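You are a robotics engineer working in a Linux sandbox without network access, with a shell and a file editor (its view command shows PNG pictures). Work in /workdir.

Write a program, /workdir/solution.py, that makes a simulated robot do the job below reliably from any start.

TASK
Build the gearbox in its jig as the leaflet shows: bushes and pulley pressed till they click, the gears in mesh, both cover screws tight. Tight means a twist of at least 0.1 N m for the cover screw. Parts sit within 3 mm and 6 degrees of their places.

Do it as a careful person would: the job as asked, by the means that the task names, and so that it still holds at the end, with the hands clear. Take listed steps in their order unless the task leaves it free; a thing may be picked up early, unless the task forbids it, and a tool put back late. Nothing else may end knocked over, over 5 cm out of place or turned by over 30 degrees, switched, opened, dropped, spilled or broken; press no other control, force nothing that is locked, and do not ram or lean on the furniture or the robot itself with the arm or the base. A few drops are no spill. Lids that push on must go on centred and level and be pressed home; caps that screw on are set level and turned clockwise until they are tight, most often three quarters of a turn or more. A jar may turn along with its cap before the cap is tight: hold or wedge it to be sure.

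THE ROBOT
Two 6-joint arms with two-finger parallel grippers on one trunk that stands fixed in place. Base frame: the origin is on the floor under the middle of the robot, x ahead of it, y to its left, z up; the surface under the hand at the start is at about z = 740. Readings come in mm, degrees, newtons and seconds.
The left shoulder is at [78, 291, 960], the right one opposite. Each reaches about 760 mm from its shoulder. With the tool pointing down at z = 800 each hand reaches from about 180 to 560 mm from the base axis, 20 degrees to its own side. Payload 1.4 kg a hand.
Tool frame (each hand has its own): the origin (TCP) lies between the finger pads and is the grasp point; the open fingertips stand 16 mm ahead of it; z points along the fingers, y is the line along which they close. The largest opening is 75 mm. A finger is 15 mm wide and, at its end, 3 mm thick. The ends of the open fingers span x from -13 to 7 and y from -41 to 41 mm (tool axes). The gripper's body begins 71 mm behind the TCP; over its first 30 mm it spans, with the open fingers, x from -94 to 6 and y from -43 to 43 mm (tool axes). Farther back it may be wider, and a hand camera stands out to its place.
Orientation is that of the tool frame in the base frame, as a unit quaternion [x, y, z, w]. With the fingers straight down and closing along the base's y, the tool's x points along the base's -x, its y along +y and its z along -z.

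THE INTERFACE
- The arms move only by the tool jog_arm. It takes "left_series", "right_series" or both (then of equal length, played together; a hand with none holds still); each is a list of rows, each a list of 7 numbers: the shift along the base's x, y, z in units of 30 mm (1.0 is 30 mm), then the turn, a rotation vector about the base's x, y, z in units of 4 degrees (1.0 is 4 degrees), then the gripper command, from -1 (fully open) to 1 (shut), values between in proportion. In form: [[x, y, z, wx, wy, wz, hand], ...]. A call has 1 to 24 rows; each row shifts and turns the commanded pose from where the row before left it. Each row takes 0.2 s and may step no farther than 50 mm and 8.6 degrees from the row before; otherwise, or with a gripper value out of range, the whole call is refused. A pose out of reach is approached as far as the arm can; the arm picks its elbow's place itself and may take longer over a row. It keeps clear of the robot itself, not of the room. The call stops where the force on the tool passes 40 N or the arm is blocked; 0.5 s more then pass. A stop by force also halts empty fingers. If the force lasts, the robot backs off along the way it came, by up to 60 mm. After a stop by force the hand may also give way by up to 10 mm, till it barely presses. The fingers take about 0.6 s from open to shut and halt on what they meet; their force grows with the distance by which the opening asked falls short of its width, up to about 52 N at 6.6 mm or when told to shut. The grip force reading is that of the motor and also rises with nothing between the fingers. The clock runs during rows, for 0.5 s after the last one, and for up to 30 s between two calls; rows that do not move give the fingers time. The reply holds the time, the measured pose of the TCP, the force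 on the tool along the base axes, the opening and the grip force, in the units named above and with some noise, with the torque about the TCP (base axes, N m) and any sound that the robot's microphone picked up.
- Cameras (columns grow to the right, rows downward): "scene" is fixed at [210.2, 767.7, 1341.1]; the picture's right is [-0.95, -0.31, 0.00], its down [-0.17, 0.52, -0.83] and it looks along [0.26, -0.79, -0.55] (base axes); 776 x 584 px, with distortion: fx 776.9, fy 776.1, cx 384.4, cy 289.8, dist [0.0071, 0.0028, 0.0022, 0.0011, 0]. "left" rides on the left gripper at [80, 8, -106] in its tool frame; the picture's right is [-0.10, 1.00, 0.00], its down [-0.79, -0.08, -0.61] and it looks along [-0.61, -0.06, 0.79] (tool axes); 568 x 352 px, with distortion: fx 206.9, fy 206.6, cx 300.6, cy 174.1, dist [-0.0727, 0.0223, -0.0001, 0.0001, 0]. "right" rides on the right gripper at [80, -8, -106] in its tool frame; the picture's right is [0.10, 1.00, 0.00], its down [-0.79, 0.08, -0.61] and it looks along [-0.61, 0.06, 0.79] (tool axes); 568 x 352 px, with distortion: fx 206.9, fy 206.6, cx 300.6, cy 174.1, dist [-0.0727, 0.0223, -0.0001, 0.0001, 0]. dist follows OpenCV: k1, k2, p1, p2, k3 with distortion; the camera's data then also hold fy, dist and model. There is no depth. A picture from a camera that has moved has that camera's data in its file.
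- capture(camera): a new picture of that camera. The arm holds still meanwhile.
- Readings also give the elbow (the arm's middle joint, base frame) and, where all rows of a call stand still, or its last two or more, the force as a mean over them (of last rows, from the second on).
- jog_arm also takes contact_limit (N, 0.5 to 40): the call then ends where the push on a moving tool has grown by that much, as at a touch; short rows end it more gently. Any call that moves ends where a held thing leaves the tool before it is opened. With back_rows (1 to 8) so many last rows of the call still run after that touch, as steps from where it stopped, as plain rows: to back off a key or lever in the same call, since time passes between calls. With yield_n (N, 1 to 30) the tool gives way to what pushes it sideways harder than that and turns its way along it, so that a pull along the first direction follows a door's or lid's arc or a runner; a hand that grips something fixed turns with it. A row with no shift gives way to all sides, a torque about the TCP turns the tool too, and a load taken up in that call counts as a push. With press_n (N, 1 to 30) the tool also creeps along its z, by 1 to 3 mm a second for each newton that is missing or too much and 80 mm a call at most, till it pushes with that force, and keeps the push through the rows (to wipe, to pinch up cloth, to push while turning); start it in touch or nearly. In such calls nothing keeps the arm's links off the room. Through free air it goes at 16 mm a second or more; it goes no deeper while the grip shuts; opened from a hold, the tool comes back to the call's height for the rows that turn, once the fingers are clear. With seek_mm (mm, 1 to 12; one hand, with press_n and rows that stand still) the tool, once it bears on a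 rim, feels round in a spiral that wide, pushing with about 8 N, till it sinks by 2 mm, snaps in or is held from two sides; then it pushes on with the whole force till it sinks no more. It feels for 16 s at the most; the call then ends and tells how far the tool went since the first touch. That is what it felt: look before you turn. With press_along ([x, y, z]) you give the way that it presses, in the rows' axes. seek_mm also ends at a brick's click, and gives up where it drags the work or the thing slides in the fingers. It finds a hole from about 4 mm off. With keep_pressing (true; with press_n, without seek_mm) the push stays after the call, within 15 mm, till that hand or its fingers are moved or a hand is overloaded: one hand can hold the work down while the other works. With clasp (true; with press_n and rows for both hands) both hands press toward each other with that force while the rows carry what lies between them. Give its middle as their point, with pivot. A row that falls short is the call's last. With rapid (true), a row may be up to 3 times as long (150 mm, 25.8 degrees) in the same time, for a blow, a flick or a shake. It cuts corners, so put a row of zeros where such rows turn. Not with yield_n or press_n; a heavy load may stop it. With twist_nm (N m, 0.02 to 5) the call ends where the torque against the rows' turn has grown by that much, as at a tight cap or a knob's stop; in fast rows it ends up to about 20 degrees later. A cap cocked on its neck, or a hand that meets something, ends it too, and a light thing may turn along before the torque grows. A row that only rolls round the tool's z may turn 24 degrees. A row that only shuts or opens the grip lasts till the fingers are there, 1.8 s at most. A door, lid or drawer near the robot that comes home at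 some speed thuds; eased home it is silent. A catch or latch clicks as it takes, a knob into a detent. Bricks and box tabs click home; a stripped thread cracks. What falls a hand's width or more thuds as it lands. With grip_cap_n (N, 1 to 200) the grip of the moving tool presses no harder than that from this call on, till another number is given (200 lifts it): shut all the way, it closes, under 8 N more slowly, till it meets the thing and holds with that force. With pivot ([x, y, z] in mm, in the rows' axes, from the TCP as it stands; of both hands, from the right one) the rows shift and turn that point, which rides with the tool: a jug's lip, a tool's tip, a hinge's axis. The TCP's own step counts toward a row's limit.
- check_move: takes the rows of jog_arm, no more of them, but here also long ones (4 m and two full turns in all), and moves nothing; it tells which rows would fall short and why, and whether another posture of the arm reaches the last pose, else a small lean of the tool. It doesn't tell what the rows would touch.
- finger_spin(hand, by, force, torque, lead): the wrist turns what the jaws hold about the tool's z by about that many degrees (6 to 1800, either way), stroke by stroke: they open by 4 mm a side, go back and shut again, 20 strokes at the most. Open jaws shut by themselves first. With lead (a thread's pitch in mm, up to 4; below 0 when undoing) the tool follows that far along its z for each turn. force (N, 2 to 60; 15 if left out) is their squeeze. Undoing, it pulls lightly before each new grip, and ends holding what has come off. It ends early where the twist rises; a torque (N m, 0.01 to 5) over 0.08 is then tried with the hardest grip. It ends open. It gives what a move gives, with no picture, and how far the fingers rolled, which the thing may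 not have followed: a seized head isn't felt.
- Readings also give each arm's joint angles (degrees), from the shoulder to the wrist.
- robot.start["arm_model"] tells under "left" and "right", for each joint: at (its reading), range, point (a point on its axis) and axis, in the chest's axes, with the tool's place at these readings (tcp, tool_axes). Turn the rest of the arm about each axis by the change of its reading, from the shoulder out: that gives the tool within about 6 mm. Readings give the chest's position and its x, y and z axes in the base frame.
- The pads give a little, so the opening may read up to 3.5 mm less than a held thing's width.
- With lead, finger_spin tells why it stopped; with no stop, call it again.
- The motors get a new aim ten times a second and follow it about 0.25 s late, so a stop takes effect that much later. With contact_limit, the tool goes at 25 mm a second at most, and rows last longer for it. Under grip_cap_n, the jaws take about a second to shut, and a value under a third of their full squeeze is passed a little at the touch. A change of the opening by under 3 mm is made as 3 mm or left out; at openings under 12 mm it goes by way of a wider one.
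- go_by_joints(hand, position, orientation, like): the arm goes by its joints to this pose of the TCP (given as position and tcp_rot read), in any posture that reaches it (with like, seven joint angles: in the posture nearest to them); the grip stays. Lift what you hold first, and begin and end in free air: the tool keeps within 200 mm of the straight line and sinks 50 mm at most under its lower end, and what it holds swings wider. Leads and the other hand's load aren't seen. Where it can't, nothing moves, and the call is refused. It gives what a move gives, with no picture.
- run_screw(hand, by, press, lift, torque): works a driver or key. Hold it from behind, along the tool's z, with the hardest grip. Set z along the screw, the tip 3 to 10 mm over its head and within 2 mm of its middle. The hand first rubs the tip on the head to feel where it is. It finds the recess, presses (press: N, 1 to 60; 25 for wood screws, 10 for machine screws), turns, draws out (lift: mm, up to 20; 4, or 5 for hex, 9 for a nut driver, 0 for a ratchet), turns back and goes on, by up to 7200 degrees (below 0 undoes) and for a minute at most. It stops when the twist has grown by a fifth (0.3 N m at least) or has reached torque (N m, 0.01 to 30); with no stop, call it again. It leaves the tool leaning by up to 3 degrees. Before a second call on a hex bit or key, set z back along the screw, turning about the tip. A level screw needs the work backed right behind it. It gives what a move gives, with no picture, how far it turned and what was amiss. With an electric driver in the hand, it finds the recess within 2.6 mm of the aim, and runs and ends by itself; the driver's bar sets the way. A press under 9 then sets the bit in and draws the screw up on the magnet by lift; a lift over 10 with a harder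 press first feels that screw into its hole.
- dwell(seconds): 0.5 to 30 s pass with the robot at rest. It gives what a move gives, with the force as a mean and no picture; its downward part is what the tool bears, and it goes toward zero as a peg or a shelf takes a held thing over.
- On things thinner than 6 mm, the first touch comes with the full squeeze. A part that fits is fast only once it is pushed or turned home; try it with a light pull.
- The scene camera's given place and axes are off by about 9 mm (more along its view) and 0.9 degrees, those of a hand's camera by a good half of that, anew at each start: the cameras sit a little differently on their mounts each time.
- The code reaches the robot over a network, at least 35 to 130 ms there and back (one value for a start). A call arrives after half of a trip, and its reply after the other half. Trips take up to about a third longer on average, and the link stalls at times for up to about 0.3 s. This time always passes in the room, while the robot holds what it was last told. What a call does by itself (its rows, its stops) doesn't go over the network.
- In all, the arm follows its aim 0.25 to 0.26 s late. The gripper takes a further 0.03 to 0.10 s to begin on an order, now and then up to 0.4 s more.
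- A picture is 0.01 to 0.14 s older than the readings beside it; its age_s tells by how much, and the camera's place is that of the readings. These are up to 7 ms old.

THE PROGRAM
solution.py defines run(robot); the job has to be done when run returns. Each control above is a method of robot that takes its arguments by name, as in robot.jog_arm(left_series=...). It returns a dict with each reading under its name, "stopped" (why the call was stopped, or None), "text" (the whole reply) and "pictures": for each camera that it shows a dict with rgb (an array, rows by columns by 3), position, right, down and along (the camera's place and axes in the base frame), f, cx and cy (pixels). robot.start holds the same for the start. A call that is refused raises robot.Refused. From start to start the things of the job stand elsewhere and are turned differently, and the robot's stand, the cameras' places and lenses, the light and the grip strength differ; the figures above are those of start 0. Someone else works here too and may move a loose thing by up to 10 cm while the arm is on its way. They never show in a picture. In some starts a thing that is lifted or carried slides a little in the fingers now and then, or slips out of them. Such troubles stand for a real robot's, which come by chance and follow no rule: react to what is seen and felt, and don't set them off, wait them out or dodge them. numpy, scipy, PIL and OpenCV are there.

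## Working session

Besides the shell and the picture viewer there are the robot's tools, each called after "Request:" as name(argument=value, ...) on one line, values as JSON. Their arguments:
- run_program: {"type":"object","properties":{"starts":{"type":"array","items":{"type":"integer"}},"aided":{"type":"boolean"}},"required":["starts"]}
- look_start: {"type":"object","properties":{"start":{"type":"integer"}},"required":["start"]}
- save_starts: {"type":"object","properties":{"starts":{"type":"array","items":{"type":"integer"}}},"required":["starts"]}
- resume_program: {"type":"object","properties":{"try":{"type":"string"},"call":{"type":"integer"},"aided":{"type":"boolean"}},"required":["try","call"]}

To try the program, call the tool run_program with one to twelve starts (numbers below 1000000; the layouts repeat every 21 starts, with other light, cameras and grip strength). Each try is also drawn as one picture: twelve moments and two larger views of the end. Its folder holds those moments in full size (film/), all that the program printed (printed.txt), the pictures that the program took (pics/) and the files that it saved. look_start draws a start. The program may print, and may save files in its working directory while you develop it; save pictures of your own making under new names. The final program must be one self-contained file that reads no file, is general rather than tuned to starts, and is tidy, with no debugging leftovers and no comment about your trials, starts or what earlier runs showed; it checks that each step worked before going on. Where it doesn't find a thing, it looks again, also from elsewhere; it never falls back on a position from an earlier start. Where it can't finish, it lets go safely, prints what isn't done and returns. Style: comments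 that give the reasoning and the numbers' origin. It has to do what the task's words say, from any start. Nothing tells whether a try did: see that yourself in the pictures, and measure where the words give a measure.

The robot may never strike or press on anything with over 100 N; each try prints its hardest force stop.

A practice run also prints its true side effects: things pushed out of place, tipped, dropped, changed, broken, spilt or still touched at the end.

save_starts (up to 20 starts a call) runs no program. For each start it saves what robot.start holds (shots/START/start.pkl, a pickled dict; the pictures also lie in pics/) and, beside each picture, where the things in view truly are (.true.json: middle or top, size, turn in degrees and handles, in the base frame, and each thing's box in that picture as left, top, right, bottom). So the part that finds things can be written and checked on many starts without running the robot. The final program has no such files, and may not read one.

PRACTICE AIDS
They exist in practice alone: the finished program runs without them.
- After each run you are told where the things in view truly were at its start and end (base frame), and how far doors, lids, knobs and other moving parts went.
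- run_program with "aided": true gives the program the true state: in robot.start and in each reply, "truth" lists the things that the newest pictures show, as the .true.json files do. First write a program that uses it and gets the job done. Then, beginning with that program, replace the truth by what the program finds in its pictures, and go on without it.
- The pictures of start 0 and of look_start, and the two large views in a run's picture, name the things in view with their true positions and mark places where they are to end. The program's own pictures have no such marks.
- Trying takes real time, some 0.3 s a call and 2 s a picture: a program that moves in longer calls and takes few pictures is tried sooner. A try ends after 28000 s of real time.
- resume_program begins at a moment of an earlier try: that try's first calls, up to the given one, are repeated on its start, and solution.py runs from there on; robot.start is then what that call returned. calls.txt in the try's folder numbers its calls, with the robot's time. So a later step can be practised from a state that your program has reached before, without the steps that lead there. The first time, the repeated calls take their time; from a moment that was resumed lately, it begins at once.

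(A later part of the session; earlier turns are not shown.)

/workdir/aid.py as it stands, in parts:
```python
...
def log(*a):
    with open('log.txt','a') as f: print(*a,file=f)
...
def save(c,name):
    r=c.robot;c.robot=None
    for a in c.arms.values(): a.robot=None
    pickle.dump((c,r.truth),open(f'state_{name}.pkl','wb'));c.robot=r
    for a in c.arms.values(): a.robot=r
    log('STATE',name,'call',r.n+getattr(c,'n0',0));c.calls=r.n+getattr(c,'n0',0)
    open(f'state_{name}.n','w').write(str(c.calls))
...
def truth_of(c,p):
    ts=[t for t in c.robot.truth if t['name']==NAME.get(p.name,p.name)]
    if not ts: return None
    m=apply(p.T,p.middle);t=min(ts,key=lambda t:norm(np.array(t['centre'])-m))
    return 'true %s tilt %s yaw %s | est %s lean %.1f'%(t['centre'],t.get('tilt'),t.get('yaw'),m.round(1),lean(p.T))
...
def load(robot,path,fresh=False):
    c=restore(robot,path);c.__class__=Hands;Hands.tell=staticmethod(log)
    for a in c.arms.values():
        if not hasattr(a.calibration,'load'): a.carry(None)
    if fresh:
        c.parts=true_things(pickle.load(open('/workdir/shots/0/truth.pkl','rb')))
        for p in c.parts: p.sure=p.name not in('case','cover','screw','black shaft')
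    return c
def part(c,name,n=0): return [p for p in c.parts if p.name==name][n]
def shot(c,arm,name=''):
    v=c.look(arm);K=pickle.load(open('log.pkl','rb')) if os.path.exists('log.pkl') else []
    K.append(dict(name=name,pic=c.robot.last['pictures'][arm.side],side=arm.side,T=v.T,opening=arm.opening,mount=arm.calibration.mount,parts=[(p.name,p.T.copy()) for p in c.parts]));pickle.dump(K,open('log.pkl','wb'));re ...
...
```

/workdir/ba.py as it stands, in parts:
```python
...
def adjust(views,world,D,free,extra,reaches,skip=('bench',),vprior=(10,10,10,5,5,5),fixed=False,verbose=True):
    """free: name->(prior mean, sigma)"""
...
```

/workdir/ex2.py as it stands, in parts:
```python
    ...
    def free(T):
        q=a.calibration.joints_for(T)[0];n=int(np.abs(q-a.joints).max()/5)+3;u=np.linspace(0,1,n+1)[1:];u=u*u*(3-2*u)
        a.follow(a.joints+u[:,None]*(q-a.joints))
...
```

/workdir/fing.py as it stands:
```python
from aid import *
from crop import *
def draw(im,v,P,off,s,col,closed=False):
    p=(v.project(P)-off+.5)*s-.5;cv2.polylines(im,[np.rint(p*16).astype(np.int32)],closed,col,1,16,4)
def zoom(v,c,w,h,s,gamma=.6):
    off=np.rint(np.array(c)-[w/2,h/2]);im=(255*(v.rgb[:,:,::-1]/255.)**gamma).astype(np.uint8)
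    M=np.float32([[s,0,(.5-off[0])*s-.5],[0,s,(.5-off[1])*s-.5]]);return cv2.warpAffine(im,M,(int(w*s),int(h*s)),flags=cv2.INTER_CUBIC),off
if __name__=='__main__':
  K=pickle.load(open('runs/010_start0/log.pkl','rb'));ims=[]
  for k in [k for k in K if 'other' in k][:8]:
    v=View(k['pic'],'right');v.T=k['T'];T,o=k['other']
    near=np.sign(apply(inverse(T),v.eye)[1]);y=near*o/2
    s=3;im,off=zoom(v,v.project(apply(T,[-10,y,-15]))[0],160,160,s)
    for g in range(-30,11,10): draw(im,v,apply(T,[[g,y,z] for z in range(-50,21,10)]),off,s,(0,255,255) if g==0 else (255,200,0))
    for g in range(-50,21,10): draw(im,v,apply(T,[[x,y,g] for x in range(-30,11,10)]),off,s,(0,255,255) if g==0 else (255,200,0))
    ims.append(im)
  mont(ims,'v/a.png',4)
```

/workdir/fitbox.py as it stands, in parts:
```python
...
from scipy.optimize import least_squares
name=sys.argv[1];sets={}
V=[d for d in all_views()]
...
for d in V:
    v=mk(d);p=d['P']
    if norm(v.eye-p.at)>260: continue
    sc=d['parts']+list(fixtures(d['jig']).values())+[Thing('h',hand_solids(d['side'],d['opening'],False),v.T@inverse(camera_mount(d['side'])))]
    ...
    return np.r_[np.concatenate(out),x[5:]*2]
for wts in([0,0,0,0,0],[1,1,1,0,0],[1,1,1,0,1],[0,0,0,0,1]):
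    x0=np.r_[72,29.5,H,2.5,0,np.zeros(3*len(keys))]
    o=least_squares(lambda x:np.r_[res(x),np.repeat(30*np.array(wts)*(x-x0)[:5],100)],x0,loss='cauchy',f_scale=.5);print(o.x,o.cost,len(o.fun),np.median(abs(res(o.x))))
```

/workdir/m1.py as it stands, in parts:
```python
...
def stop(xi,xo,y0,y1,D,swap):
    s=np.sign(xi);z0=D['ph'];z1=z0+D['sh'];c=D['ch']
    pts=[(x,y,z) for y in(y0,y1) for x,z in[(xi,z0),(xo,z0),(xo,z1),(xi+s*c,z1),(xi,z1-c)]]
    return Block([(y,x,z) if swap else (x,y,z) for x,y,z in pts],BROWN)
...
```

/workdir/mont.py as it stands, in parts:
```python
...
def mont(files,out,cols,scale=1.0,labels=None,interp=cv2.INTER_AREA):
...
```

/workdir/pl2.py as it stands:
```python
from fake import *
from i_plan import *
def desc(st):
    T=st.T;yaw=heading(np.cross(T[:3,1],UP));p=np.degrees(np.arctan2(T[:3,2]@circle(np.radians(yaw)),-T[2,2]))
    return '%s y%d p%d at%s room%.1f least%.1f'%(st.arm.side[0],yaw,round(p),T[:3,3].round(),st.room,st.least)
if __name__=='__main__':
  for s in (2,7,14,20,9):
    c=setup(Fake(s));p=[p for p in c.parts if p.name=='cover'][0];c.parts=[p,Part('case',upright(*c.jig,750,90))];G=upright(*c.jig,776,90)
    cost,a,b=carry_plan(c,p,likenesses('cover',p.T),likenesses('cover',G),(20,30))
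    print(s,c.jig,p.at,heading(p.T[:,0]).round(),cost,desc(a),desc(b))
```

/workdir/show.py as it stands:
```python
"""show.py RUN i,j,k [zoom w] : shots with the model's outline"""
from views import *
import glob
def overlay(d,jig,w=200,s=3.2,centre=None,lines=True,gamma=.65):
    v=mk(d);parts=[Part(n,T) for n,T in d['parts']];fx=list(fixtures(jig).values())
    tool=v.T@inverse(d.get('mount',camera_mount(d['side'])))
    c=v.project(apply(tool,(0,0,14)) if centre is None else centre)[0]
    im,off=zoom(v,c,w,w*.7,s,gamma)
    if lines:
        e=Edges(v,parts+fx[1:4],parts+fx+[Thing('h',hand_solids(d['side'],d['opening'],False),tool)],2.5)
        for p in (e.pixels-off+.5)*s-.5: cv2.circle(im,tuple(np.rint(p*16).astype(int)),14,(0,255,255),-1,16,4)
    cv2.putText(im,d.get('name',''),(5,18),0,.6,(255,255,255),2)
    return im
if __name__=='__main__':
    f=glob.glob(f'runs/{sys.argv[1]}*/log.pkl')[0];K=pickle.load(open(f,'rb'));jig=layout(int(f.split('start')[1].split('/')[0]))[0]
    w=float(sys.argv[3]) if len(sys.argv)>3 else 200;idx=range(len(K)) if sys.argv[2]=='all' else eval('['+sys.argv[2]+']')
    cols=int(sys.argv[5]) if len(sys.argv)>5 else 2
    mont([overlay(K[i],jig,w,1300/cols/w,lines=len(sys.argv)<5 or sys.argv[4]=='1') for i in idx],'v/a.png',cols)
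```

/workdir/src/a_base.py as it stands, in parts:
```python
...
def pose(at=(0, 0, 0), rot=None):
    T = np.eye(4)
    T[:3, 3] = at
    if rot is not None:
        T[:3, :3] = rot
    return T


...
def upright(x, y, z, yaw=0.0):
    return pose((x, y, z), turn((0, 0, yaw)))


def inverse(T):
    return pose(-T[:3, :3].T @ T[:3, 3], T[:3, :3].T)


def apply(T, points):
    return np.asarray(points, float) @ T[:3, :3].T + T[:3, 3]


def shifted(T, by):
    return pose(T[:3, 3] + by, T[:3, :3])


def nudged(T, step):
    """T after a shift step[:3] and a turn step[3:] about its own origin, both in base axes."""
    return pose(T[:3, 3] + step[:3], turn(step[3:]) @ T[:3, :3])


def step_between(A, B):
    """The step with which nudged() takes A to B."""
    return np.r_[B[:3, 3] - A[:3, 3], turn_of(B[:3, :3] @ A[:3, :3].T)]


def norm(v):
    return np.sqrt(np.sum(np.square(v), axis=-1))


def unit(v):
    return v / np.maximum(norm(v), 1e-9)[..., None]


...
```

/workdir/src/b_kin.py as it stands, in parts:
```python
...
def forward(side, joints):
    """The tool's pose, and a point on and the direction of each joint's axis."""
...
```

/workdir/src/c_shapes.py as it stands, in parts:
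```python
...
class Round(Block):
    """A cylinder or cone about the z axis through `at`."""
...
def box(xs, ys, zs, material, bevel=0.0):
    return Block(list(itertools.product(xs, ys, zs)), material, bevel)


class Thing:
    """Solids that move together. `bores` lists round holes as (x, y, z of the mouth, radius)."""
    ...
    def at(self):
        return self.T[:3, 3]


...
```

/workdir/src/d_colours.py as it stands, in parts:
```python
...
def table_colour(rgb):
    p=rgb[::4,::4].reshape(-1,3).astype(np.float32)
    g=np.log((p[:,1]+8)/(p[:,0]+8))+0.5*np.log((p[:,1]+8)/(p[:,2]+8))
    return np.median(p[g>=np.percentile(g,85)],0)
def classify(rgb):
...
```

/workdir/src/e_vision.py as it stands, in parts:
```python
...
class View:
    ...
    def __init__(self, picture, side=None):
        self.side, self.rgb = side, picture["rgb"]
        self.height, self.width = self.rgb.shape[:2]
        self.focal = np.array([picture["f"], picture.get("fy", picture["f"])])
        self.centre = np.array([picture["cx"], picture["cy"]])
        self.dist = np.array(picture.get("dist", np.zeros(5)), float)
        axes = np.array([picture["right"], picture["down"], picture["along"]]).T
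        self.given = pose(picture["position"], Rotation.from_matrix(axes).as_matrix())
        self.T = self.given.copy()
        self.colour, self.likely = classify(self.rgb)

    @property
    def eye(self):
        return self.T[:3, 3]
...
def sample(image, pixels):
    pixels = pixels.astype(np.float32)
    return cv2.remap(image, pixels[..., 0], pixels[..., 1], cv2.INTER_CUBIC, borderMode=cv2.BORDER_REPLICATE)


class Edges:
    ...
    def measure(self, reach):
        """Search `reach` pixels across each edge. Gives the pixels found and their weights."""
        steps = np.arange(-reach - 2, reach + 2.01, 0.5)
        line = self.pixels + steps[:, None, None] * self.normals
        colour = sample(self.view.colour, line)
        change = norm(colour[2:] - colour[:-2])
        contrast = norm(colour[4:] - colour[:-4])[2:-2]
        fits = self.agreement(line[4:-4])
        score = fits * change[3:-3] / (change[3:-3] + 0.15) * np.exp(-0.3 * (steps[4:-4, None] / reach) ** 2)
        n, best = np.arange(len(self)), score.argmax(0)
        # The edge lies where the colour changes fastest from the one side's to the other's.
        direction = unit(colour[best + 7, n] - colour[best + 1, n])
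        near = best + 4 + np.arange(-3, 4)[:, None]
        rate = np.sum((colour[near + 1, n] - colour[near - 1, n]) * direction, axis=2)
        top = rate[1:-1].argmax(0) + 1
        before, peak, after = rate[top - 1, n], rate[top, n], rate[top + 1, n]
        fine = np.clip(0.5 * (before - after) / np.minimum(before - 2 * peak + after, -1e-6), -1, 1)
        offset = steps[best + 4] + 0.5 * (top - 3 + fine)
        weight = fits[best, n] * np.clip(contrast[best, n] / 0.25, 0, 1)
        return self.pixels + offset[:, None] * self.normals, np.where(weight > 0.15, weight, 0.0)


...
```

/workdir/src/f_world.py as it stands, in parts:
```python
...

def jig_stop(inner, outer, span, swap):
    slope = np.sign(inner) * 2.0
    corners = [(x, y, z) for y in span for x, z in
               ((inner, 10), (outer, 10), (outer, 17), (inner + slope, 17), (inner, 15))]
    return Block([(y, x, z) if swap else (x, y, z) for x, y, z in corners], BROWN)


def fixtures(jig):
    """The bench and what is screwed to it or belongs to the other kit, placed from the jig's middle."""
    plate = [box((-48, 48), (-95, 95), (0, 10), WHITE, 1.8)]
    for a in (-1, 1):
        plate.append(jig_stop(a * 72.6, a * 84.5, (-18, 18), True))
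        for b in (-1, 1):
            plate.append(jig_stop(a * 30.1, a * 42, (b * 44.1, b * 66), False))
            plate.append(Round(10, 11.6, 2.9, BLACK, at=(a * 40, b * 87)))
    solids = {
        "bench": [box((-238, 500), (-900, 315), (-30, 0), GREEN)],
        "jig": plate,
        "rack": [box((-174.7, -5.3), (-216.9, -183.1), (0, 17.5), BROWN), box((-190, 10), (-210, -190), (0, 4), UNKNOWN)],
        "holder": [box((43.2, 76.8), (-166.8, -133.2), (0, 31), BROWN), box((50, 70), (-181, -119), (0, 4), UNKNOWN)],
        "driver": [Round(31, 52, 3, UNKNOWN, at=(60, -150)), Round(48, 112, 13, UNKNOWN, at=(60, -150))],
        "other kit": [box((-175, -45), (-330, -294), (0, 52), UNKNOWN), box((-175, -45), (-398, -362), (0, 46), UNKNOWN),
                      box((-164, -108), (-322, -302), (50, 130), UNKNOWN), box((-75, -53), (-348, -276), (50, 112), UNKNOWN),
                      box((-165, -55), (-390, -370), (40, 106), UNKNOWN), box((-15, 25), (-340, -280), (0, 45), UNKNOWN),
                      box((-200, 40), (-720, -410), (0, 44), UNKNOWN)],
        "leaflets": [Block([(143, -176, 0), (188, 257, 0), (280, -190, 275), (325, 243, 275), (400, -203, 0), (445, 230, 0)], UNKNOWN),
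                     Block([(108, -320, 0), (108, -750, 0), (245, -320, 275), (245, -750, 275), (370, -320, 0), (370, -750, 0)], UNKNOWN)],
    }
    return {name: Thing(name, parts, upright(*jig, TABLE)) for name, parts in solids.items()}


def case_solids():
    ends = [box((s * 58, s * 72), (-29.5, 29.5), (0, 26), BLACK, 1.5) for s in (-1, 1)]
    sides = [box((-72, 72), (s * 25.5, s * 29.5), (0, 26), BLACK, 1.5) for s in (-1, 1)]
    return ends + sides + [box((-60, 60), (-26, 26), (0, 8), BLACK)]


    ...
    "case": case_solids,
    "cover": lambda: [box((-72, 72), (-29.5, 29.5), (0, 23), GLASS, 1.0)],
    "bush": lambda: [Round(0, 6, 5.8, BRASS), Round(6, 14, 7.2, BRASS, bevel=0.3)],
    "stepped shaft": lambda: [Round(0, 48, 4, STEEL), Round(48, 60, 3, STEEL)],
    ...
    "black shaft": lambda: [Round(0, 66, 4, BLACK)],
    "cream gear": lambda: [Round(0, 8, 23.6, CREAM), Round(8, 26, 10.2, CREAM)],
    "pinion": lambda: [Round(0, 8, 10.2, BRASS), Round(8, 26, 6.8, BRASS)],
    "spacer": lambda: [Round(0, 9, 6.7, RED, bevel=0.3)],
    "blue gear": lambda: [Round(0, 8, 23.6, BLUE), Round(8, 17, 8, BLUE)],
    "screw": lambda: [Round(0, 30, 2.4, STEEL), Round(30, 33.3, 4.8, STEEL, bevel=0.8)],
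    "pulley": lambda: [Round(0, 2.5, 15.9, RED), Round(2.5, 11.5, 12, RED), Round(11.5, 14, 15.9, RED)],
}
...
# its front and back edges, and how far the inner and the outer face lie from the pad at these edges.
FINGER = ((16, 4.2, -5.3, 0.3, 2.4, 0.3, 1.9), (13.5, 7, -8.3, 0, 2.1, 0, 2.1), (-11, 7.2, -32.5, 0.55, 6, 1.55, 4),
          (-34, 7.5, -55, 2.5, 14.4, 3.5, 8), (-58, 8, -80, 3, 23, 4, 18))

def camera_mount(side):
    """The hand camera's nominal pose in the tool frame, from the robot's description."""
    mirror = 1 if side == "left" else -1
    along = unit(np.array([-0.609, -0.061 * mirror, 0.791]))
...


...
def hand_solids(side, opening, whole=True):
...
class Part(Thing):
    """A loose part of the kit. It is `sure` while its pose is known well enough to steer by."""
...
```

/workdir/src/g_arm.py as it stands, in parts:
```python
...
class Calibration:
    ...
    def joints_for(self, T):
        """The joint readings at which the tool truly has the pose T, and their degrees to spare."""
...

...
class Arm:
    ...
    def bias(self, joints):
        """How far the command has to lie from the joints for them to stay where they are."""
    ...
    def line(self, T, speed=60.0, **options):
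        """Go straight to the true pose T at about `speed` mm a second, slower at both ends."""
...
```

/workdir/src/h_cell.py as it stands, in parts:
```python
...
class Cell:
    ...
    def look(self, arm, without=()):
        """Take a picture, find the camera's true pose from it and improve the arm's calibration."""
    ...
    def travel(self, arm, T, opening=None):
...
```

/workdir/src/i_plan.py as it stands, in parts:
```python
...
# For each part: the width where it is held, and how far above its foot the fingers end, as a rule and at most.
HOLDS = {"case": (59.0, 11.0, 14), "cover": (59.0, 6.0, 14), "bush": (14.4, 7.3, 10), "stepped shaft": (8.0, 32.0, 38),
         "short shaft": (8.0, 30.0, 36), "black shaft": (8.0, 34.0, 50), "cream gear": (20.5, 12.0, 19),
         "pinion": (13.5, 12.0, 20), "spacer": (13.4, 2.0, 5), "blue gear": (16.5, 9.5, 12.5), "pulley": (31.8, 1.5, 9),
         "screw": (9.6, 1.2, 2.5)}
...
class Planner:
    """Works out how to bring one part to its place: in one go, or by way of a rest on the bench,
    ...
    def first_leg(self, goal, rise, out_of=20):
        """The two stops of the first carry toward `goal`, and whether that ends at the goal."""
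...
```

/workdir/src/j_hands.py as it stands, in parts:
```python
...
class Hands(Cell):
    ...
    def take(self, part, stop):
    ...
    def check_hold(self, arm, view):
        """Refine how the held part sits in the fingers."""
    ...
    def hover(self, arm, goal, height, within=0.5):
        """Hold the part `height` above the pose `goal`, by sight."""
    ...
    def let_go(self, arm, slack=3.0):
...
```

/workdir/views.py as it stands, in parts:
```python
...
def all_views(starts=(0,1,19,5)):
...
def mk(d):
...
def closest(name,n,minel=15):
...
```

```bash
cd /workdir && python3 - <<'E'
s=open('fitbox.py').read()
s=s.replace("name=sys.argv[1];sets={}","name=sys.argv[1];EX,CH=map(float,sys.argv[2:4])")
s=s.replace("    v=mk(d);p=d['P']\n","    v=mk(d);p=d['P'];col=(v.rgb.astype(np.float32)/table_colour(v.rgb).mean())**EX*(.5/EX);v.colour=(col+CH*(col-col.mean(-1,keepdims=True))).astype(np.float32)\n")
s=s.replace("for wts in([0,0,0,0,0],[1,1,1,0,0],[1,1,1,0,1],[0,0,0,0,1]):","for wts in([0,0,0,0,0],[1,1,1,0,0],):").replace("print(o.x,","print(EX,CH,o.x[:5],").replace("if norm(v.eye-p.at)>260","if norm(v.eye-p.at)>230")
open('fitbox.py','w').write(s)
E
export OMP_NUM_THREADS=1; (for a in "0.5 0" "1 0" "1 1"; do python3 fitbox.py case $a; done > /tmp/a.txt & for a in "2.2 0" "2.2 1" "1 -0.8"; do python3 fitbox.py case $a; done > /tmp/b.txt; wait); cat /tmp/a.txt /tmp/b.txt
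```

```text
0.5 0.0 [72.08 29.26 25.11  0.    0.63] 379.56003764419734 4369 0.38500374206356947
0.5 0.0 [72.   29.5  26.    2.52  0.49] 482.39485191188413 4369 0.4771992484225639
1.0 0.0 [71.98 29.2  25.1  -0.    0.5 ] 327.24398788881376 4108 0.3334573691779757
1.0 0.0 [72.   29.5  26.    2.74  0.35] 412.6437877036418 4108 0.38991832663149767
1.0 1.0 [71.88 29.33 24.92  0.    0.36] 337.7044503411132 4502 0.2876808353029853
1.0 1.0 [72.   29.5  26.    2.8   0.27] 417.8898521691 4502 0.3456814700217451
2.2 0.0 [72.22 29.47 25.71  2.4   0.17] 225.71502220264108 3269 0.25300800582905525
2.2 0.0 [72.   29.5  26.    2.88  0.17] 235.11752120211642 3269 0.2644274076187382
2.2 1.0 [72.17 29.52 25.73  2.48  0.12] 224.09043456635635 3697 0.23304516981666554
2.2 1.0 [72.   29.5  26.    2.87  0.08] 233.358956990582 3697 0.24631926921888786
1.0 -0.8 [71.94 29.28 24.95  0.    0.47] 330.69835218958036 3995 0.34539892157323454
1.0 -0.8 [72.   29.5  26.    2.73  0.38] 413.66499878121016 3995 0.40755035543608786
```

```bash
cd /workdir && cat ba.py; cat m2.py | head -30; cat fit_finger.py; cat cal1.py
```

```text
import sys; sys.path.insert(0,'/workdir/src')
from e_vision import *
from scipy.spatial import cKDTree
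def raw(view,things,spacing=2.5):
    P=[]
    for thing in things:
        eye=apply(inverse(thing.T),view.eye)
        for solid in thing.solids:
            for p,t in solid.outline(eye,lambda at: spacing*norm(at-eye)/view.focal[0]): P.append(apply(thing.T,p))
    return np.vstack(P) if P else np.zeros((0,3))
def same(a,b): return np.allclose(a.T,b.T,atol=1e-9) and all(x.corners.shape==y.corners.shape and np.allclose(x.corners,y.corners,atol=1e-9) and x.bevel==y.bevel for x,y in zip(a.solids,b.solids))
def adjust(views,world,D,free,extra,reaches,skip=('bench',),vprior=(10,10,10,5,5,5),fixed=False,verbose=True):
    """free: name->(prior mean, sigma)"""
    names=list(free);k=len(names);eps=0.01
    for reach in reaches:
        W=world(D);L=[t for n,t in W.items() if n not in skip]
        pert=[]
        for n in names:
            W2=world({**D,n:D.get(n,0)+eps}); pert.append([m for m in W if m not in skip and not same(W[m],W2[m])]); pert[-1]=(pert[-1],W2)
        N=k+6*len(views);rowsl=[]
        for i,v in enumerate(views):
            scene=list(W.values())+extra(v)
            E=Edges(v,L,scene)
            if len(E)<5: continue
            f,w=E.measure(reach); miss,rows=edge_rows(E,f,E.points,v.eye)
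            J=np.zeros((len(E),k))
            for j,(ch,W2) in enumerate(pert):
                for m in ch:
                    sel=np.flatnonzero(E.owners==scene.index(W[m]))
                    if not len(sel): continue
                    P=raw(v,[W2[m]]); d,ix=cKDTree(P).query(E.points[sel]); ok=d<5*eps
                    J[sel,j]=np.where(ok,np.einsum('ni,ni->n',rows[sel,:3],P[ix]-E.points[sel])/eps,0)
            rowsl.append((i,miss,w,np.c_[J,-rows],E))
        x=np.zeros(N)
        pr=np.r_[[free[n][0]-D.get(n,0) for n in names],np.concatenate([step_between(v.T,v.given) for v in views])]
        st=np.r_[[free[n][1]**-2. for n in names],np.tile(np.array(vprior,float)**-2,len(views))]
        for it in range(8):
            H=np.diag(st);g=st*pr;ms=[]
            for i,miss,w,J,E in rowsl:
                ix=np.r_[np.arange(k),k+6*i+np.arange(6)]
                r=miss-J@x[ix]; ww=robust(r,w,reach); ms.append(np.abs(r[w>0]))
                H[np.ix_(ix,ix)]+=(J.T*ww)@J; g[ix]+=(J.T*ww)@miss
            x=np.linalg.solve(H,g)
        for j,n in enumerate(names): D[n]=D.get(n,0)+x[j]
        for i,v in enumerate(views): v.T=nudged(v.T,x[k+6*i:k+6*i+6])
        if verbose: print('reach',reach,'median miss',np.median(np.concatenate(ms)).round(3),len(np.concatenate(ms)),flush=True)
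    sd=np.sqrt(np.diag(np.linalg.inv(H)))
    if verbose: print(', '.join(f'{n}={D[n]:.2f}({sd[j]:.2f})' for j,n in enumerate(names)))
    return rowsl
from m1 import *
from ba import adjust
P=pickle.load(open('poses0.pkl','rb'));views=[]
for f,(T,op) in P.items():
    if '096' in f or '074' in f or '079' in f: continue
    v=View(loadpic(f),'left' if 'left' in f else 'right');v.T=T;v.op=op;v.f=f;views.append(v)
D=dict(D0)
free={n:(D[n],3.) for n in D}
for n in('pb','cb'): free[n]=(1,0.5)
for t in['case','cover','bush0','bush1','bush2','spacer','cream','blue','pinion','pulley']:
    free[t+'x']=(0,.3);free[t+'y']=(0,.3)
free['casea']=(0,.3);free['covera']=(0,.3)
adjust(views,world,D,free,lambda v:[hand(v,v.op)],[7,7,4,4,2.5,2.5,1.5,1.5])
pickle.dump((D,{v.f:(v.T,v.op) for v in views}),open('poses1.pkl','wb'))
W=world(D);L=[t for n,t in W.items() if n!='bench']
ims=[overlay(v,L,list(W.values())+[hand(v,v.op)],1.7) for v in views if any(k in v.f for k in('007_l','022_l','028_r','014_l'))][:4]
mont(ims,'v/a.png',2)
from fing import *
from ba import raw
from scipy.spatial import cKDTree
import cal3,cal2,io,contextlib
from m1 import overlay
def fsol(D,o):
    secs=[(16,D['f0'],D['b0'],D['t0'],1.5,D['i0']),(13.5,D['f1'],D['b1'],D['t1'],2,D['i1']),(D['z2'],7.2,D['b2'],D['t2'],2.5,D['i2']),(-34,7.5,D['b3'],D['t3'],3,D['i3'])]
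    S=[]
    for sign in(-1,1):
        rings=[[(x,sign*(o/2+y),z) for x,y in((f,i),(f,t),(b,ib),(b,ib+tb))] for (z,f,b,t,tb,i),ib in zip(secs,[D['i0'],D['i1'],D['k2'],D['k3']])]
        S+=[Block(a+b,BLACK) for a,b in zip(rings,rings[1:])]
    return Thing('f',S,pose())
D=dict(f0=4.6,b0=-5.4,t0=2.2,f1=6.9,b1=-8.5,t1=2.4,z2=-11,b2=-32.5,t2=6,b3=-55,t3=14.5,k2=1.5,k3=3.5,i0=0.2,i1=0,i2=.5,i3=2.5)
sig=dict(f0=.7,b0=.7,t0=1,f1=.3,b1=.3,t1=1,z2=.01,b2=.01,t2=2,b3=.01,k2=2,k3=3,t3=4,i0=.3,i1=.2,i2=.5,i3=1);D0=dict(D)
G=[]
for s in(0,1,19,5):
    logg=pickle.load(open(f'runs/007_start{s}/log.pkl','rb'));dat=cal2.data(s)
    for side in SIDES:
        C=Calibration(side)
        for d in dat[side]:
            if d['n']>200:
                q=joints_for(side,d['read'])[0];C.sightings.append((q,C.bends(q,np.clip((q-joints_for(side,d['before'])[0])/.15,-1,1)),d['T'],np.linalg.inv(d['C']+C.SCATTER),np.zeros(6)))
        for _ in range(5): C.solve()
        V=[]
        for o in(75,40,0):
            c=[e for e in logg if e['kind']=='cap' and e['side']==side and abs(e['opening']-o)<3]
            sc=lambda e:(e['pic']['rgb'][135:215,210:390].max(-1)>1.8*e['pic']['rgb'][300:,250:350].mean()).mean()
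            for e in sorted(c,key=sc)[-2:]: V.append((View(e['pic'],side),e['opening'],o))
        G.append(dict(s=s,side=side,prior=C.mount,T=C.mount,P=np.linalg.inv(C.covariance[24:,24:]),V=V,sd=np.sqrt(np.diag(C.covariance))[24:]))
names=list(D);k=len(names)
for it,reach in enumerate([7,4,2.5,2.5,1.5,1.5]):
    N=k+6*len(G);H=np.zeros((N,N));g=np.zeros(N);ms=[]
    H[:k,:k]=np.diag([sig[n]**-2. for n in names]);g[:k]=H[:k,:k]@[D0[n]-D[n] for n in names]
    F={o:(fsol(D,o),[fsol({**D,n:D[n]+.01},o) for n in names]) for o in(75,40,0)}
    for i,gr in enumerate(G):
        ix=np.r_[np.arange(k),k+6*i+np.arange(6)];H[np.ix_(ix[k:],ix[k:])]+=gr['P'];g[ix[k:]]+=gr['P']@step_between(gr['T'],gr['prior'])
        for v,oo,o in gr['V']:
            v.T=gr['T'];f,pert=F[o];E=Edges(v,[f],[f]);E.keep((E.points[:,2]>-26));fo,w=E.measure(reach);miss,rows=edge_rows(E,fo,E.points,v.eye);J=np.zeros((len(E),k))
            for j,p in enumerate(pert):
                P=raw(v,[p]);d,n=cKDTree(P).query(E.points);J[:,j]=np.where(d<.05,np.einsum('ni,ni->n',rows[:,:3],P[n]-E.points)/.01,0)
            J=np.c_[J,-rows];ww=robust(miss,w,reach)/4;H[np.ix_(ix,ix)]+=(J.T*ww)@J;g[ix]+=(J.T*ww)@miss;ms.append(np.abs(miss[w>0]))
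    x=np.linalg.solve(H,g)
    for j,n in enumerate(names): D[n]+=x[j]
    for i,gr in enumerate(G): gr['T']=nudged(gr['T'],x[k+6*i:k+6*i+6])
    print(reach,np.median(np.concatenate(ms)))
print({n:round(float(D[n]),2) for n in D})
for gr in G: print(gr['s'],gr['side'],step_between(camera_mount(gr['side']),gr['T']),step_between(gr['prior'],gr['T']),gr['sd'][:3],[v[1] for v in gr['V']])
ims=[]
for gr in G[0:8:3]:
    for v,oo,o in gr['V'][::2]:
        v.T=gr['T'];f=fsol(D,o);ims.append(overlay(v,[f],[f],3)[390:700,630:1200])
mont(ims,'v/a.png',3);pickle.dump(G,open('fingers.pkl','wb'))
from devlib import *
from e_vision import *
from mont import mont
from m1 import overlay
def coarse(view,things,scene,rng=7):
    E=Edges(view,things,scene,5)
    if len(E)<10: return
    T0=view.T.copy();c=np.zeros(3)
    for stp,n in((1.0,rng),(0.35,3)):
        g=np.arange(-n,n+1)*stp;best=(-1,None)
        for w in itertools.product(g,g,g):
            if stp==1 and norm(np.array(w))>rng+.5: continue
            view.T=nudged(T0,np.r_[0,0,0,c+w]); sc=E.agreement(view.project(E.points)).sum()
            if sc>best[0]: best=(sc,c+w)
        c=best[1]
    view.T=nudged(T0,np.r_[0,0,0,c])
if __name__=='__main__':
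  for s in sys.argv[1:]:
    log=pickle.load(open(f'runs/007_start{s}/log.pkl','rb'))
    jig=log[0]['jig'];F=fixtures(jig);parts=true_things(log[0]['truth'])
    if s=='1': [p for p in parts if p.name=='bush' and abs(p.at[0]-481)<2][0].T[:2,3]=(429,56)
    if s=='5': [p for p in parts if p.name=='blue gear'][0].T[:2,3]=(589,86)
    L=[F['jig'],F['rack'],F['holder']]+[p for p in parts if p.name not in('case','cover','screw','black shaft')]
    out=[];ims=[]
    for i,e in enumerate(log):
        if e['kind']!='cap': continue
        v=View(e['pic'],e['side']);M=camera_mount(v.side)
        scene=lambda:list(F.values())+parts+[Thing('hand',hand_solids(v.side,e['opening']),v.T@inverse(M))]
        coarse(v,L,scene())
        C,n=fit_view(v,L,scene,np.diag([8,8,8,4,4,4.])**2,start=12)
        out.append((i,v.T,C,n));ims.append(overlay(v,L,scene(),1))
        print(s,i,v.side[0],n,step_between(v.given,v.T).round(1),np.sqrt(np.diag(C)).round(2)[[0,1,2,3]],step_between(M,inverse(e['read'])@v.given).round(1),flush=True)
    pickle.dump(out,open(f'cal_{s}.pkl','wb'))
    mont(ims[:27:3]+ims[27::3][:7],f'v/cal{s}.png',4,0.85)
```

```bash
cd /workdir && python3 - <<'E'
s=open('src/e_vision.py').read()
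s=s.replace('''        # The edge lies where the colour changes fastest from the one side's to the other's.
        direction = unit(colour[best + 7, n] - colour[best + 1, n])
        near = best + 4 + np.arange(-3, 4)[:, None]
        rate = np.sum((colour[near + 1, n] - colour[near - 1, n]) * direction, axis=2)
''','''        # A lens blurs the light itself, so the edge lies where that, not the picture's value, changes
        # fastest from the one side's colour to the other's.
        light = sample(self.view.light, line)
        direction = unit(light[best + 7, n] - light[best + 1, n])
        near = np.clip(best + 4 + np.arange(-4, 5)[:, None], 1, len(steps) - 2)
        rate = np.sum((light[near + 1, n] - light[near - 1, n]) * direction, axis=2)
''').replace("0.5 * (top - 3 + fine)","0.5 * (top - 4 + fine)")
s=s.replace('''        self.colour, self.likely = classify(self.rgb)
''','''        self.colour, self.likely = classify(self.rgb)
        light = (self.rgb / np.float32(255)) ** 2.2
        self.light = 2 * light - light.mean(2, keepdims=True)               # with hue counting double
''')
open('src/e_vision.py','w').write(s)
E
cat > m4.py <<'E'
from views import *
from ba import adjust
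from m1 import stop
D0=dict(pw=48,pl=95,ph=10,pb=1.8,bx=40,by=87,br=2.9,bh=1.6,si=30.1,so=42,s0=44.1,s1=66,sh=7,ei=72.6,eo=84.5,ew=18,ch=2,
 rx0=-174.7,rx1=-5.3,rw=16.9,rh=17.5,hw=16.8,hh=31,cb=2.7,vb=2,
 bf=7.2,bs=5.8,bz=6,sp=6.7,g0=8,gr=23.6,gs=10.2,pr=15.9,pz=8,phb=6.8,bhub=8,bg=8,pf=2.5,pg=12,ps=10.2)
s=int(sys.argv[1]);V=all_views((s,));jig=V[0]['jig'];parts=V[0]['parts']
if s==1: [p for p in parts if p.name=='bush' and abs(p.at[0]-481)<2][0].T[:2,3]=(429,56)
if s==5: [p for p in parts if p.name=='blue gear'][0].T[:2,3]=(589,86)
if s==0:
    for f,sl in(('013',slice(None)),): V+=pickle.load(open(f'runs/{f}_start0/log.pkl','rb'))[sl]
def world(D):
    W={};J=upright(*jig,740)
    S=[box((-D['pw'],D['pw']),(-D['pl'],D['pl']),(0,D['ph']),WHITE,D['pb'])]
    for a in(-1,1):
        S.append(stop(a*D['ei'],a*D['eo'],-D['ew'],D['ew'],D,True))
        for b in(-1,1):
            S.append(Round(D['ph'],D['ph']+D['bh'],D['br'],BLACK,at=(a*D['bx'],b*D['by'])))
            S.append(stop(a*D['si'],a*D['so'],b*D['s0'],b*D['s1'],D,False))
    W['jig']=Thing('jig',S,J)
    W['rack']=Thing('rack',[box((D['rx0'],D['rx1']),(-200-D['rw'],-200+D['rw']),(0,D['rh']),BROWN),box((-190,10),(-210,-190),(0,4),UNKNOWN)],J)
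    W['holder']=Thing('holder',[box((60-D['hw'],60+D['hw']),(-150-D['hw'],-150+D['hw']),(0,D['hh']),BROWN),box((50,70),(-181,-119),(0,4),UNKNOWN)],J)
    SH={'case':lambda:[box((-72,72),(-29.5,29.5),(0,26),BLACK,D['cb'])],'cover':lambda:[box((-72,72),(-29.5,29.5),(0,23),GLASS,D['vb'])],
     'bush':lambda:[Round(0,D['bz'],D['bs'],BRASS),Round(D['bz'],14,D['bf'],BRASS,bevel=.3)],'spacer':lambda:[Round(0,9,D['sp'],RED,bevel=0.3)],
     'cream gear':lambda:[Round(0,D['g0'],D['gr'],CREAM),Round(D['g0'],26,D['gs'],CREAM)],'blue gear':lambda:[Round(0,D['bg'],D['gr'],BLUE),Round(D['bg'],17,D['bhub'],BLUE)],
     'pinion':lambda:[Round(0,D['pz'],D['ps'],BRASS),Round(D['pz'],26,D['phb'],BRASS)],'pulley':lambda:[Round(0,D['pf'],D['pr'],RED),Round(D['pf'],14-D['pf'],D['pg'],RED),Round(14-D['pf'],14,D['pr'],RED)]}
    for i,p in enumerate(parts):
        if p.name in SH: W[i]=Thing(p.name,SH[p.name](),nudged(p.T,np.r_[D.get(f'{i}x',0),D.get(f'{i}y',0),0,0,0,D.get(f'{i}a',0)]))
    return W
fx=fixtures(jig);others=[fx[k] for k in('bench','driver','other kit','leaflets')]+[p for p in parts if 'shaft' in p.name or p.name=='screw']
views=[]
for d in V:
    v=mk(d);v.op=d['opening'];v.given=v.T.copy();views.append(v)
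D=dict(D0);free={n:(D[n],1.) for n in D}
for i,p in enumerate(parts):
    if 'shaft' in p.name or p.name=='screw': continue
    for k in 'xy'+'a'*(p.name in('case','cover')): free[f'{i}{k}']=(0,.3)
adjust(views,world,D,free,lambda v:others+[Thing('h',hand_solids(v.side,v.op,False),v.T@inverse(camera_mount(v.side)))],[2.5,2.5,1.5,1.5],verbose=False)
print(s,' '.join(f'{n}={D[n]:.1f}' for n in D0))
E
export OMP_NUM_THREADS=1; (for a in 0 1; do python3 m4.py $a; done > /tmp/a.txt 2>&1 & for a in 19 5; do python3 m4.py $a; done > /tmp/b.txt 2>&1; wait); cat /tmp/a.txt /tmp/b.txt
```

```text
0 pw=47.8 pl=94.9 ph=10.1 pb=1.6 bx=40.0 by=87.0 br=3.3 bh=1.8 si=29.8 so=42.0 s0=44.0 s1=66.1 sh=7.2 ei=72.3 eo=84.6 ew=18.0 ch=0.7 rx0=-174.7 rx1=-5.2 rw=16.8 rh=17.7 hw=16.9 hh=31.8 cb=2.7 vb=2.6 bf=7.1 bs=5.8 bz=5.4 sp=7.0 g0=7.7 gr=23.6 gs=10.2 pr=16.0 pz=8.5 phb=6.7 bhub=8.8 bg=7.0 pf=2.4 pg=15.5 ps=10.3
1 pw=47.7 pl=94.8 ph=10.1 pb=1.4 bx=40.0 by=87.0 br=3.2 bh=1.7 si=29.7 so=42.1 s0=44.0 s1=66.1 sh=6.9 ei=72.3 eo=84.6 ew=18.1 ch=0.7 rx0=-174.8 rx1=-5.2 rw=16.8 rh=17.8 hw=16.9 hh=31.8 cb=2.5 vb=2.8 bf=7.0 bs=5.9 bz=5.0 sp=7.0 g0=7.9 gr=23.5 gs=10.1 pr=16.0 pz=8.1 phb=6.6 bhub=8.5 bg=7.1 pf=-0.2 pg=15.9 ps=10.3
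19 pw=47.6 pl=94.7 ph=10.0 pb=1.3 bx=40.1 by=87.1 br=3.3 bh=1.7 si=29.8 so=42.1 s0=44.0 s1=66.1 sh=6.9 ei=72.4 eo=84.5 ew=18.1 ch=0.5 rx0=-174.9 rx1=-5.2 rw=16.9 rh=17.6 hw=16.9 hh=31.8 cb=2.8 vb=2.5 bf=7.1 bs=5.9 bz=5.4 sp=7.0 g0=7.9 gr=23.6 gs=10.3 pr=15.9 pz=8.7 phb=6.7 bhub=8.9 bg=7.0 pf=2.2 pg=15.7 ps=10.2
5 pw=47.6 pl=94.7 ph=10.0 pb=1.2 bx=40.0 by=87.0 br=3.3 bh=1.7 si=29.8 so=42.0 s0=44.0 s1=66.1 sh=7.0 ei=72.3 eo=84.5 ew=18.0 ch=0.6 rx0=-174.8 rx1=-5.3 rw=16.8 rh=17.8 hw=16.9 hh=31.8 cb=2.8 vb=2.9 bf=7.0 bs=5.9 bz=5.1 sp=7.0 g0=7.6 gr=23.5 gs=10.1 pr=15.9 pz=8.3 phb=6.7 bhub=8.1 bg=7.0 pf=2.5 pg=13.0 ps=10.3
```

```bash
cd /workdir && python3 - <<'E'
s=open('src/f_world.py').read()
a=s.index('def jig_stop');b=s.index('def fixtures')
s=s[:a]+s[b:]
s=s.replace('''    plate = [box((-48, 48), (-95, 95), (0, 10), WHITE, 1.8)]
    for a in (-1, 1):
        plate.append(jig_stop(a * 72.6, a * 84.5, (-18, 18), True))
        for b in (-1, 1):
            plate.append(jig_stop(a * 30.1, a * 42, (b * 44.1, b * 66), False))
            plate.append(Round(10, 11.6, 2.9, BLACK, at=(a * 40, b * 87)))
''','''    plate = [box((-47.7, 47.7), (-94.8, 94.8), (0, 10), WHITE, 1.4)]
    for a in (-1, 1):
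        plate.append(box((-18, 18), (a * 72.3, a * 84.5), (10, 17), BROWN, 0.2))
        for b in (-1, 1):
            plate.append(box((a * 29.8, a * 42), (b * 44, b * 66.1), (10, 17), BROWN, 0.2))
            plate.append(Round(10, 11.7, 3.3, BLACK, at=(a * 40, b * 87)))
''')
s=s.replace("box((-174.7, -5.3), (-216.9, -183.1), (0, 17.5), BROWN)","box((-174.8, -5.2), (-216.8, -183.2), (0, 17.7), BROWN)")
s=s.replace("box((43.2, 76.8), (-166.8, -133.2), (0, 31), BROWN)","box((43.1, 76.9), (-166.9, -133.1), (0, 31.8), BROWN)")
s=s.replace("(0, 26), BLACK, 1.5)","(0, 26), BLACK, 2.7)").replace("GLASS, 1.0)","GLASS, 2.7)")
s=s.replace("[Round(0, 6, 5.8, BRASS), Round(6, 14, 7.2, BRASS, bevel=0.3)]","[Round(0, 5.5, 5.9, BRASS), Round(5.5, 14, 7.05, BRASS, bevel=0.3)]")
s=s.replace("[Round(0, 8, 10.2, BRASS), Round(8, 26, 6.8, BRASS)]","[Round(0, 8.3, 10.3, BRASS), Round(8.3, 26, 6.7, BRASS)]")
s=s.replace("Round(0, 9, 6.7, RED","Round(0, 9, 7, RED").replace("[Round(0, 8, 23.6, BLUE), Round(8, 17, 8, BLUE)]","[Round(0, 7, 23.55, BLUE), Round(7, 17, 8.8, BLUE)]")
s=s.replace("[Round(0, 8, 23.6, CREAM), Round(8, 26, 10.2, CREAM)]","[Round(0, 7.8, 23.55, CREAM), Round(7.8, 26, 10.2, CREAM)]")
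s=s.replace("[Round(0, 2.5, 15.9, RED), Round(2.5, 11.5, 12, RED), Round(11.5, 14, 15.9, RED)]","[Round(0, 2.5, 16, RED), Round(2.5, 7, 15, RED, 12), Round(7, 11.5, 12, RED, 15), Round(11.5, 14, 16, RED)]")
open('src/f_world.py','w').write(s)
s=open('src/i_plan.py').read()
s=s.replace('"bush": (14.4,','"bush": (14.1,').replace('"spacer": (13.4','"spacer": (14.0').replace('"blue gear": (16.5, 9.5','"blue gear": (17.6, 9.0').replace("31.8","32.0")
open('src/i_plan.py','w').write(s)
E
python3 fit_finger.py 2>&1 | tail -12; python3 - <<'E'
import sys; sys.path.insert(0,'/workdir')
from show import *
ims=[]
for name in('pulley','blue gear','pinion','bush'):
    for d,p in closest(name,2):
        d=dict(d,parts=[(q.name,q.T) for q in d['parts']]);v=mk(d);w=2.8*p.reach*207/norm(v.eye-p.at)*1.3
        ims.append(overlay(d,d['jig'],w,320/w,apply(p.T,p.middle)))
mont(ims,'v/a.png',4)
E
```

```text
2.5 0.3716647103428945
1.5 0.35756355524061045
1.5 0.36129132658243274
{'f0': 4.4, 'b0': -5.31, 't0': 2.54, 'f1': 7.2, 'b1': -8.27, 't1': 2.3, 'z2': -11.0, 'b2': -32.5, 't2': 6.27, 'b3': -55.0, 't3': 14.65, 'k2': 1.3, 'k3': 3.2, 'i0': 0.13, 'i1': -0.19, 'i2': 0.51, 'i3': 2.5}
0 left [-2.4  -4.28  4.25  0.33  0.11 -0.03] [-0.53  0.03 -0.58 -0.01  0.   -0.09] [0.29 0.94 0.48] [75.0, 75.0, 40.0, 40.0, 0.0, 0.0]
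0 right [ 2.13 -0.32 -5.97  0.12 -0.    0.27] [-0.19  0.69 -0.3  -0.    0.    0.26] [0.22 0.96 0.4 ] [75.0, 75.0, 40.0, 40.0, 0.0, 0.0]
1 left [-4.24 -5.78  6.38  0.31  0.    0.07] [-0.24  0.03 -0.54  0.01  0.01  0.07] [0.23 0.92 0.45] [74.7, 74.7, 39.7, 39.7, 0.0, 0.0]
1 right [-4.02 -0.88 -5.47 -0.02 -0.03  0.34] [-0.24  0.58 -0.15 -0.    0.    0.3 ] [0.28 0.93 0.47] [74.7, 75.0, 39.7, 39.7, 0.0, 0.0]
19 left [-1.69  1.41  2.02  0.19 -0.29 -0.26] [-0.12 -0.61 -0.    0.    0.   -0.25] [0.24 0.95 0.49] [74.5, 75.0, 40.0, 40.0, 0.0, 0.0]
19 right [-5.35 -3.24 -0.43  0.27 -0.12 -0.19] [-0.12 -0.63 -0.22 -0.    0.   -0.27] [0.22 0.91 0.45] [74.8, 74.8, 39.6, 40.0, 0.0, 0.0]
5 left [ 0.55  2.75 -4.16  0.12 -0.08 -0.1 ] [-0.02  0.05  0.04 -0.   -0.   -0.02] [0.24 0.95 0.42] [74.8, 75.0, 39.8, 40.0, 0.0, 0.0]
5 right [ 0.59  5.14 -8.7  -0.5   0.42  0.2 ] [ 0.14  0.67  0.26 -0.   -0.    0.34] [0.25 0.96 0.45] [74.8, 75.0, 40.0, 40.0, 0.0, 0.0]
```

View /workdir/v/a.png

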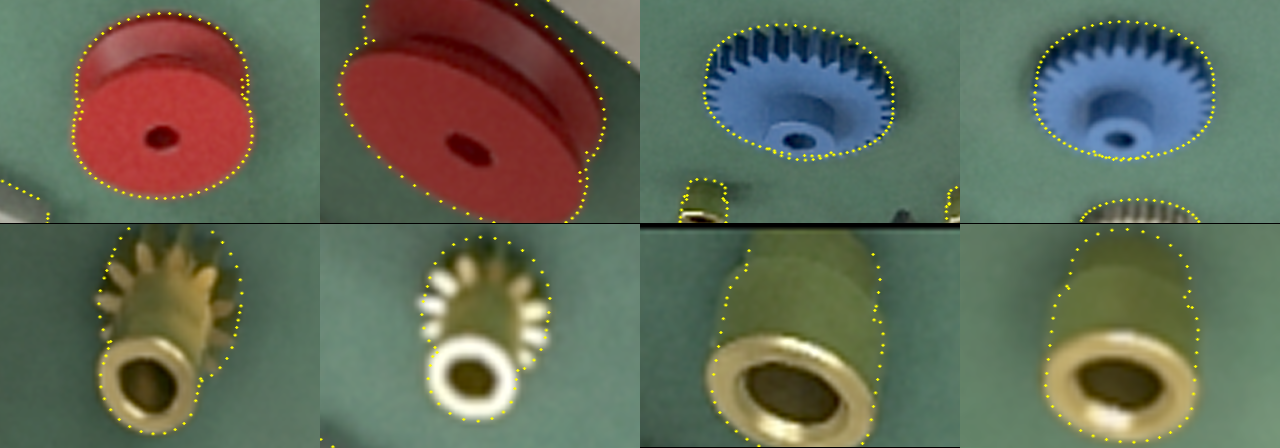

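```bash
cd /workdir
python3 - <<'E'
s=open('src/f_world.py').read()
s=s.replace("Round(7, 17, 8.8, BLUE)","Round(7, 17, 8.1, BLUE)")
s=s.replace("((16, 4.2, -5.3, 0.3, 2.4, 0.3, 1.9), (13.5, 7, -8.3, 0, 2.1, 0, 2.1), (-11, 7.2, -32.5, 0.55, 6, 1.55, 4),\n          (-34, 7.5, -55, 2.5, 14.4, 3.5, 8)","((16, 4.4, -5.3, 0.15, 2.5, 0.15, 1.7), (13.5, 7.2, -8.3, -0.1, 2.3, -0.1, 1.9), (-11, 7.2, -32.5, 0.5, 6.3, 1.3, 3.8),\n          (-34, 7.5, -55, 2.5, 14.6, 3.2, 6.2)")
open('src/f_world.py','w').write(s)
s=open('src/i_plan.py').read()
s=s.replace('"blue gear": (17.6, 9.0','"blue gear": (16.2, 9.0')
open('src/i_plan.py','w').write(s)
s=open('aid.py').read()
s=s.replace("    if fresh:","    c.fixtures=fixtures(c.jig);c.skins={}\n    for p in c.parts:\n        q=Part(p.name,p.T);q.sure=p.sure;p.__dict__.update(q.__dict__)\n    if fresh:")
open('aid.py','w').write(s)
E
cat > ex8.py <<'E'
from aid import *
from pl2 import desc
def push(arm,base,F,rows=4):
    T,points,axes=forward(arm.side,arm.joints)
    tau=np.einsum('ij,ij->i',np.cross(arm.held.at-points if arm.held else T[:3,3]-points,F),axes)/1000
    goal=forward(arm.side,base+tau/arm.STIFFNESS)[0];st=step_between(arm.command,goal);c0=arm.command
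    return arm.jog([nudged(c0,st*k/rows) for k in range(1,rows+1)],rest=3)
def run(robot):
    c=load(robot,'/workdir/runs/016_start0/state_case.pkl')
    case=part(c,'case');case.T=upright(*c.jig,750,90)
    p=part(c,'bush',1);G=upright(*c.jig,752)
    a,b,fin=Planner(c,p).first_leg(G,25);log(desc(a),desc(b),fin);arm=a.arm
    c.take(p,a);log(truth_of(c,p))
    c.travel(arm,shifted(b.part_T@inverse(arm.held_at),25*UP));c.check_hold(arm,c.look(arm))
    c.hover(arm,b.part_T,8);shot(c,arm,'hover');log(truth_of(c,p),arm.force,arm.droop)
    c.goal=b.part_T;c.arm=arm.side
    save(c,'bush')
    arm.line(shifted(b.part_T@inverse(arm.held_at),4*UP),8,rest=2);log(step_between(p.T,b.part_T),arm.force);shot(c,arm,'down');log(truth_of(c,p))
    base=joints_for(arm.side,arm.command)[0]
    for F in(2,4,7,10,14,18,22,26,30,0):
        push(arm,base,np.array([0,0,-F]));log('F',F,step_between(p.T,b.part_T),arm.force);v=shot(c,arm,f'F{F}');log(truth_of(c,p));c.check_hold(arm,v)
E
sed -i 's/from ex[0-9]* import/from ex8 import/' solution.py; python3 -c "import ex8"
```

```text
(no output)
```

Request:
resume_program(try="016_start0", call=49, aided=true)

```text
start 0: the program ran to its end; ended at 131 s after 41 calls; force stops 0; side effects: gearbox bush b is still touched; picture: runs/017_start0/film.png
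truly, at the start (base frame, mm): gearbox case middle [391.0, 157.0, 753.0], turned -94.0 degrees; stepped shaft middle [380.0, -160.0, 774.0], turned -90.0 degrees; short shaft middle [415.0, -160.0, 767.0], turned -90.0 degrees; black shaft middle [450.0, -160.0, 777.0], turned -90.0 degrees; brass pinion middle [394.0, -211.0, 753.0], turned 7.0 degrees; cream double gear middle [415.0, 25.0, 753.0], turned 174.0 degrees; gear spacer middle [403.0, -34.0, 744.0], turned 98.0 degrees; blue gear middle [612.0, -216.0, 748.0], turned -130.0 degrees; gearbox cover middle [556.0, 287.0, 751.0], turned 40.0 degrees; flanged bush middle [338.0, -68.0, 747.0], turned -143.0 degrees; flanged bush middle [347.0, 279.0, 747.0], turned 52.0 degrees; flanged bush middle [534.0, -105.0, 747.0], turned -109.0 degrees; cover screw middle [457.0, 132.0, 744.0], turned 156.0 degrees; cover screw middle [626.0, 36.0, 744.0], turned -154.0 degrees; red pulley middle [584.0, 177.0, 747.0], turned 82.0 degrees; long socket screw middle [384.0, -272.0, 806.0], turned -90.0 degrees
truly, at the end (base frame, mm): gearbox case middle [540.0, 40.0, 763.0], turned -90.0 degrees; stepped shaft middle [380.0, -160.0, 774.0], turned -90.0 degrees; short shaft middle [415.0, -160.0, 767.0], turned -90.0 degrees; black shaft middle [450.0, -160.0, 777.0], turned -90.0 degrees; brass pinion middle [394.0, -211.0, 753.0], turned 7.0 degrees; cream double gear middle [415.0, 25.0, 753.0], turned 174.0 degrees; gear spacer middle [403.0, -34.0, 744.0], turned 98.0 degrees; blue gear middle [612.0, -216.0, 748.0], turned -130.0 degrees; gearbox cover middle [556.0, 287.0, 751.0], turned 40.0 degrees; flanged bush middle [338.0, -68.0, 747.0], turned -143.0 degrees; flanged bush middle [540.0, 40.0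, 759.0], turned 32.0 degrees; flanged bush middle [534.0, -105.0, 747.0], turned -109.0 degrees; cover screw middle [457.0, 133.0, 744.0], turned 89.0 degrees; cover screw middle [626.0, 36.0, 744.0], turned -154.0 degrees; red pulley middle [584.0, 177.0, 747.0], turned 82.0 degrees; red cross screwdriver middle [599.0, -110.0, 797.0], turned -90.0 degrees
```

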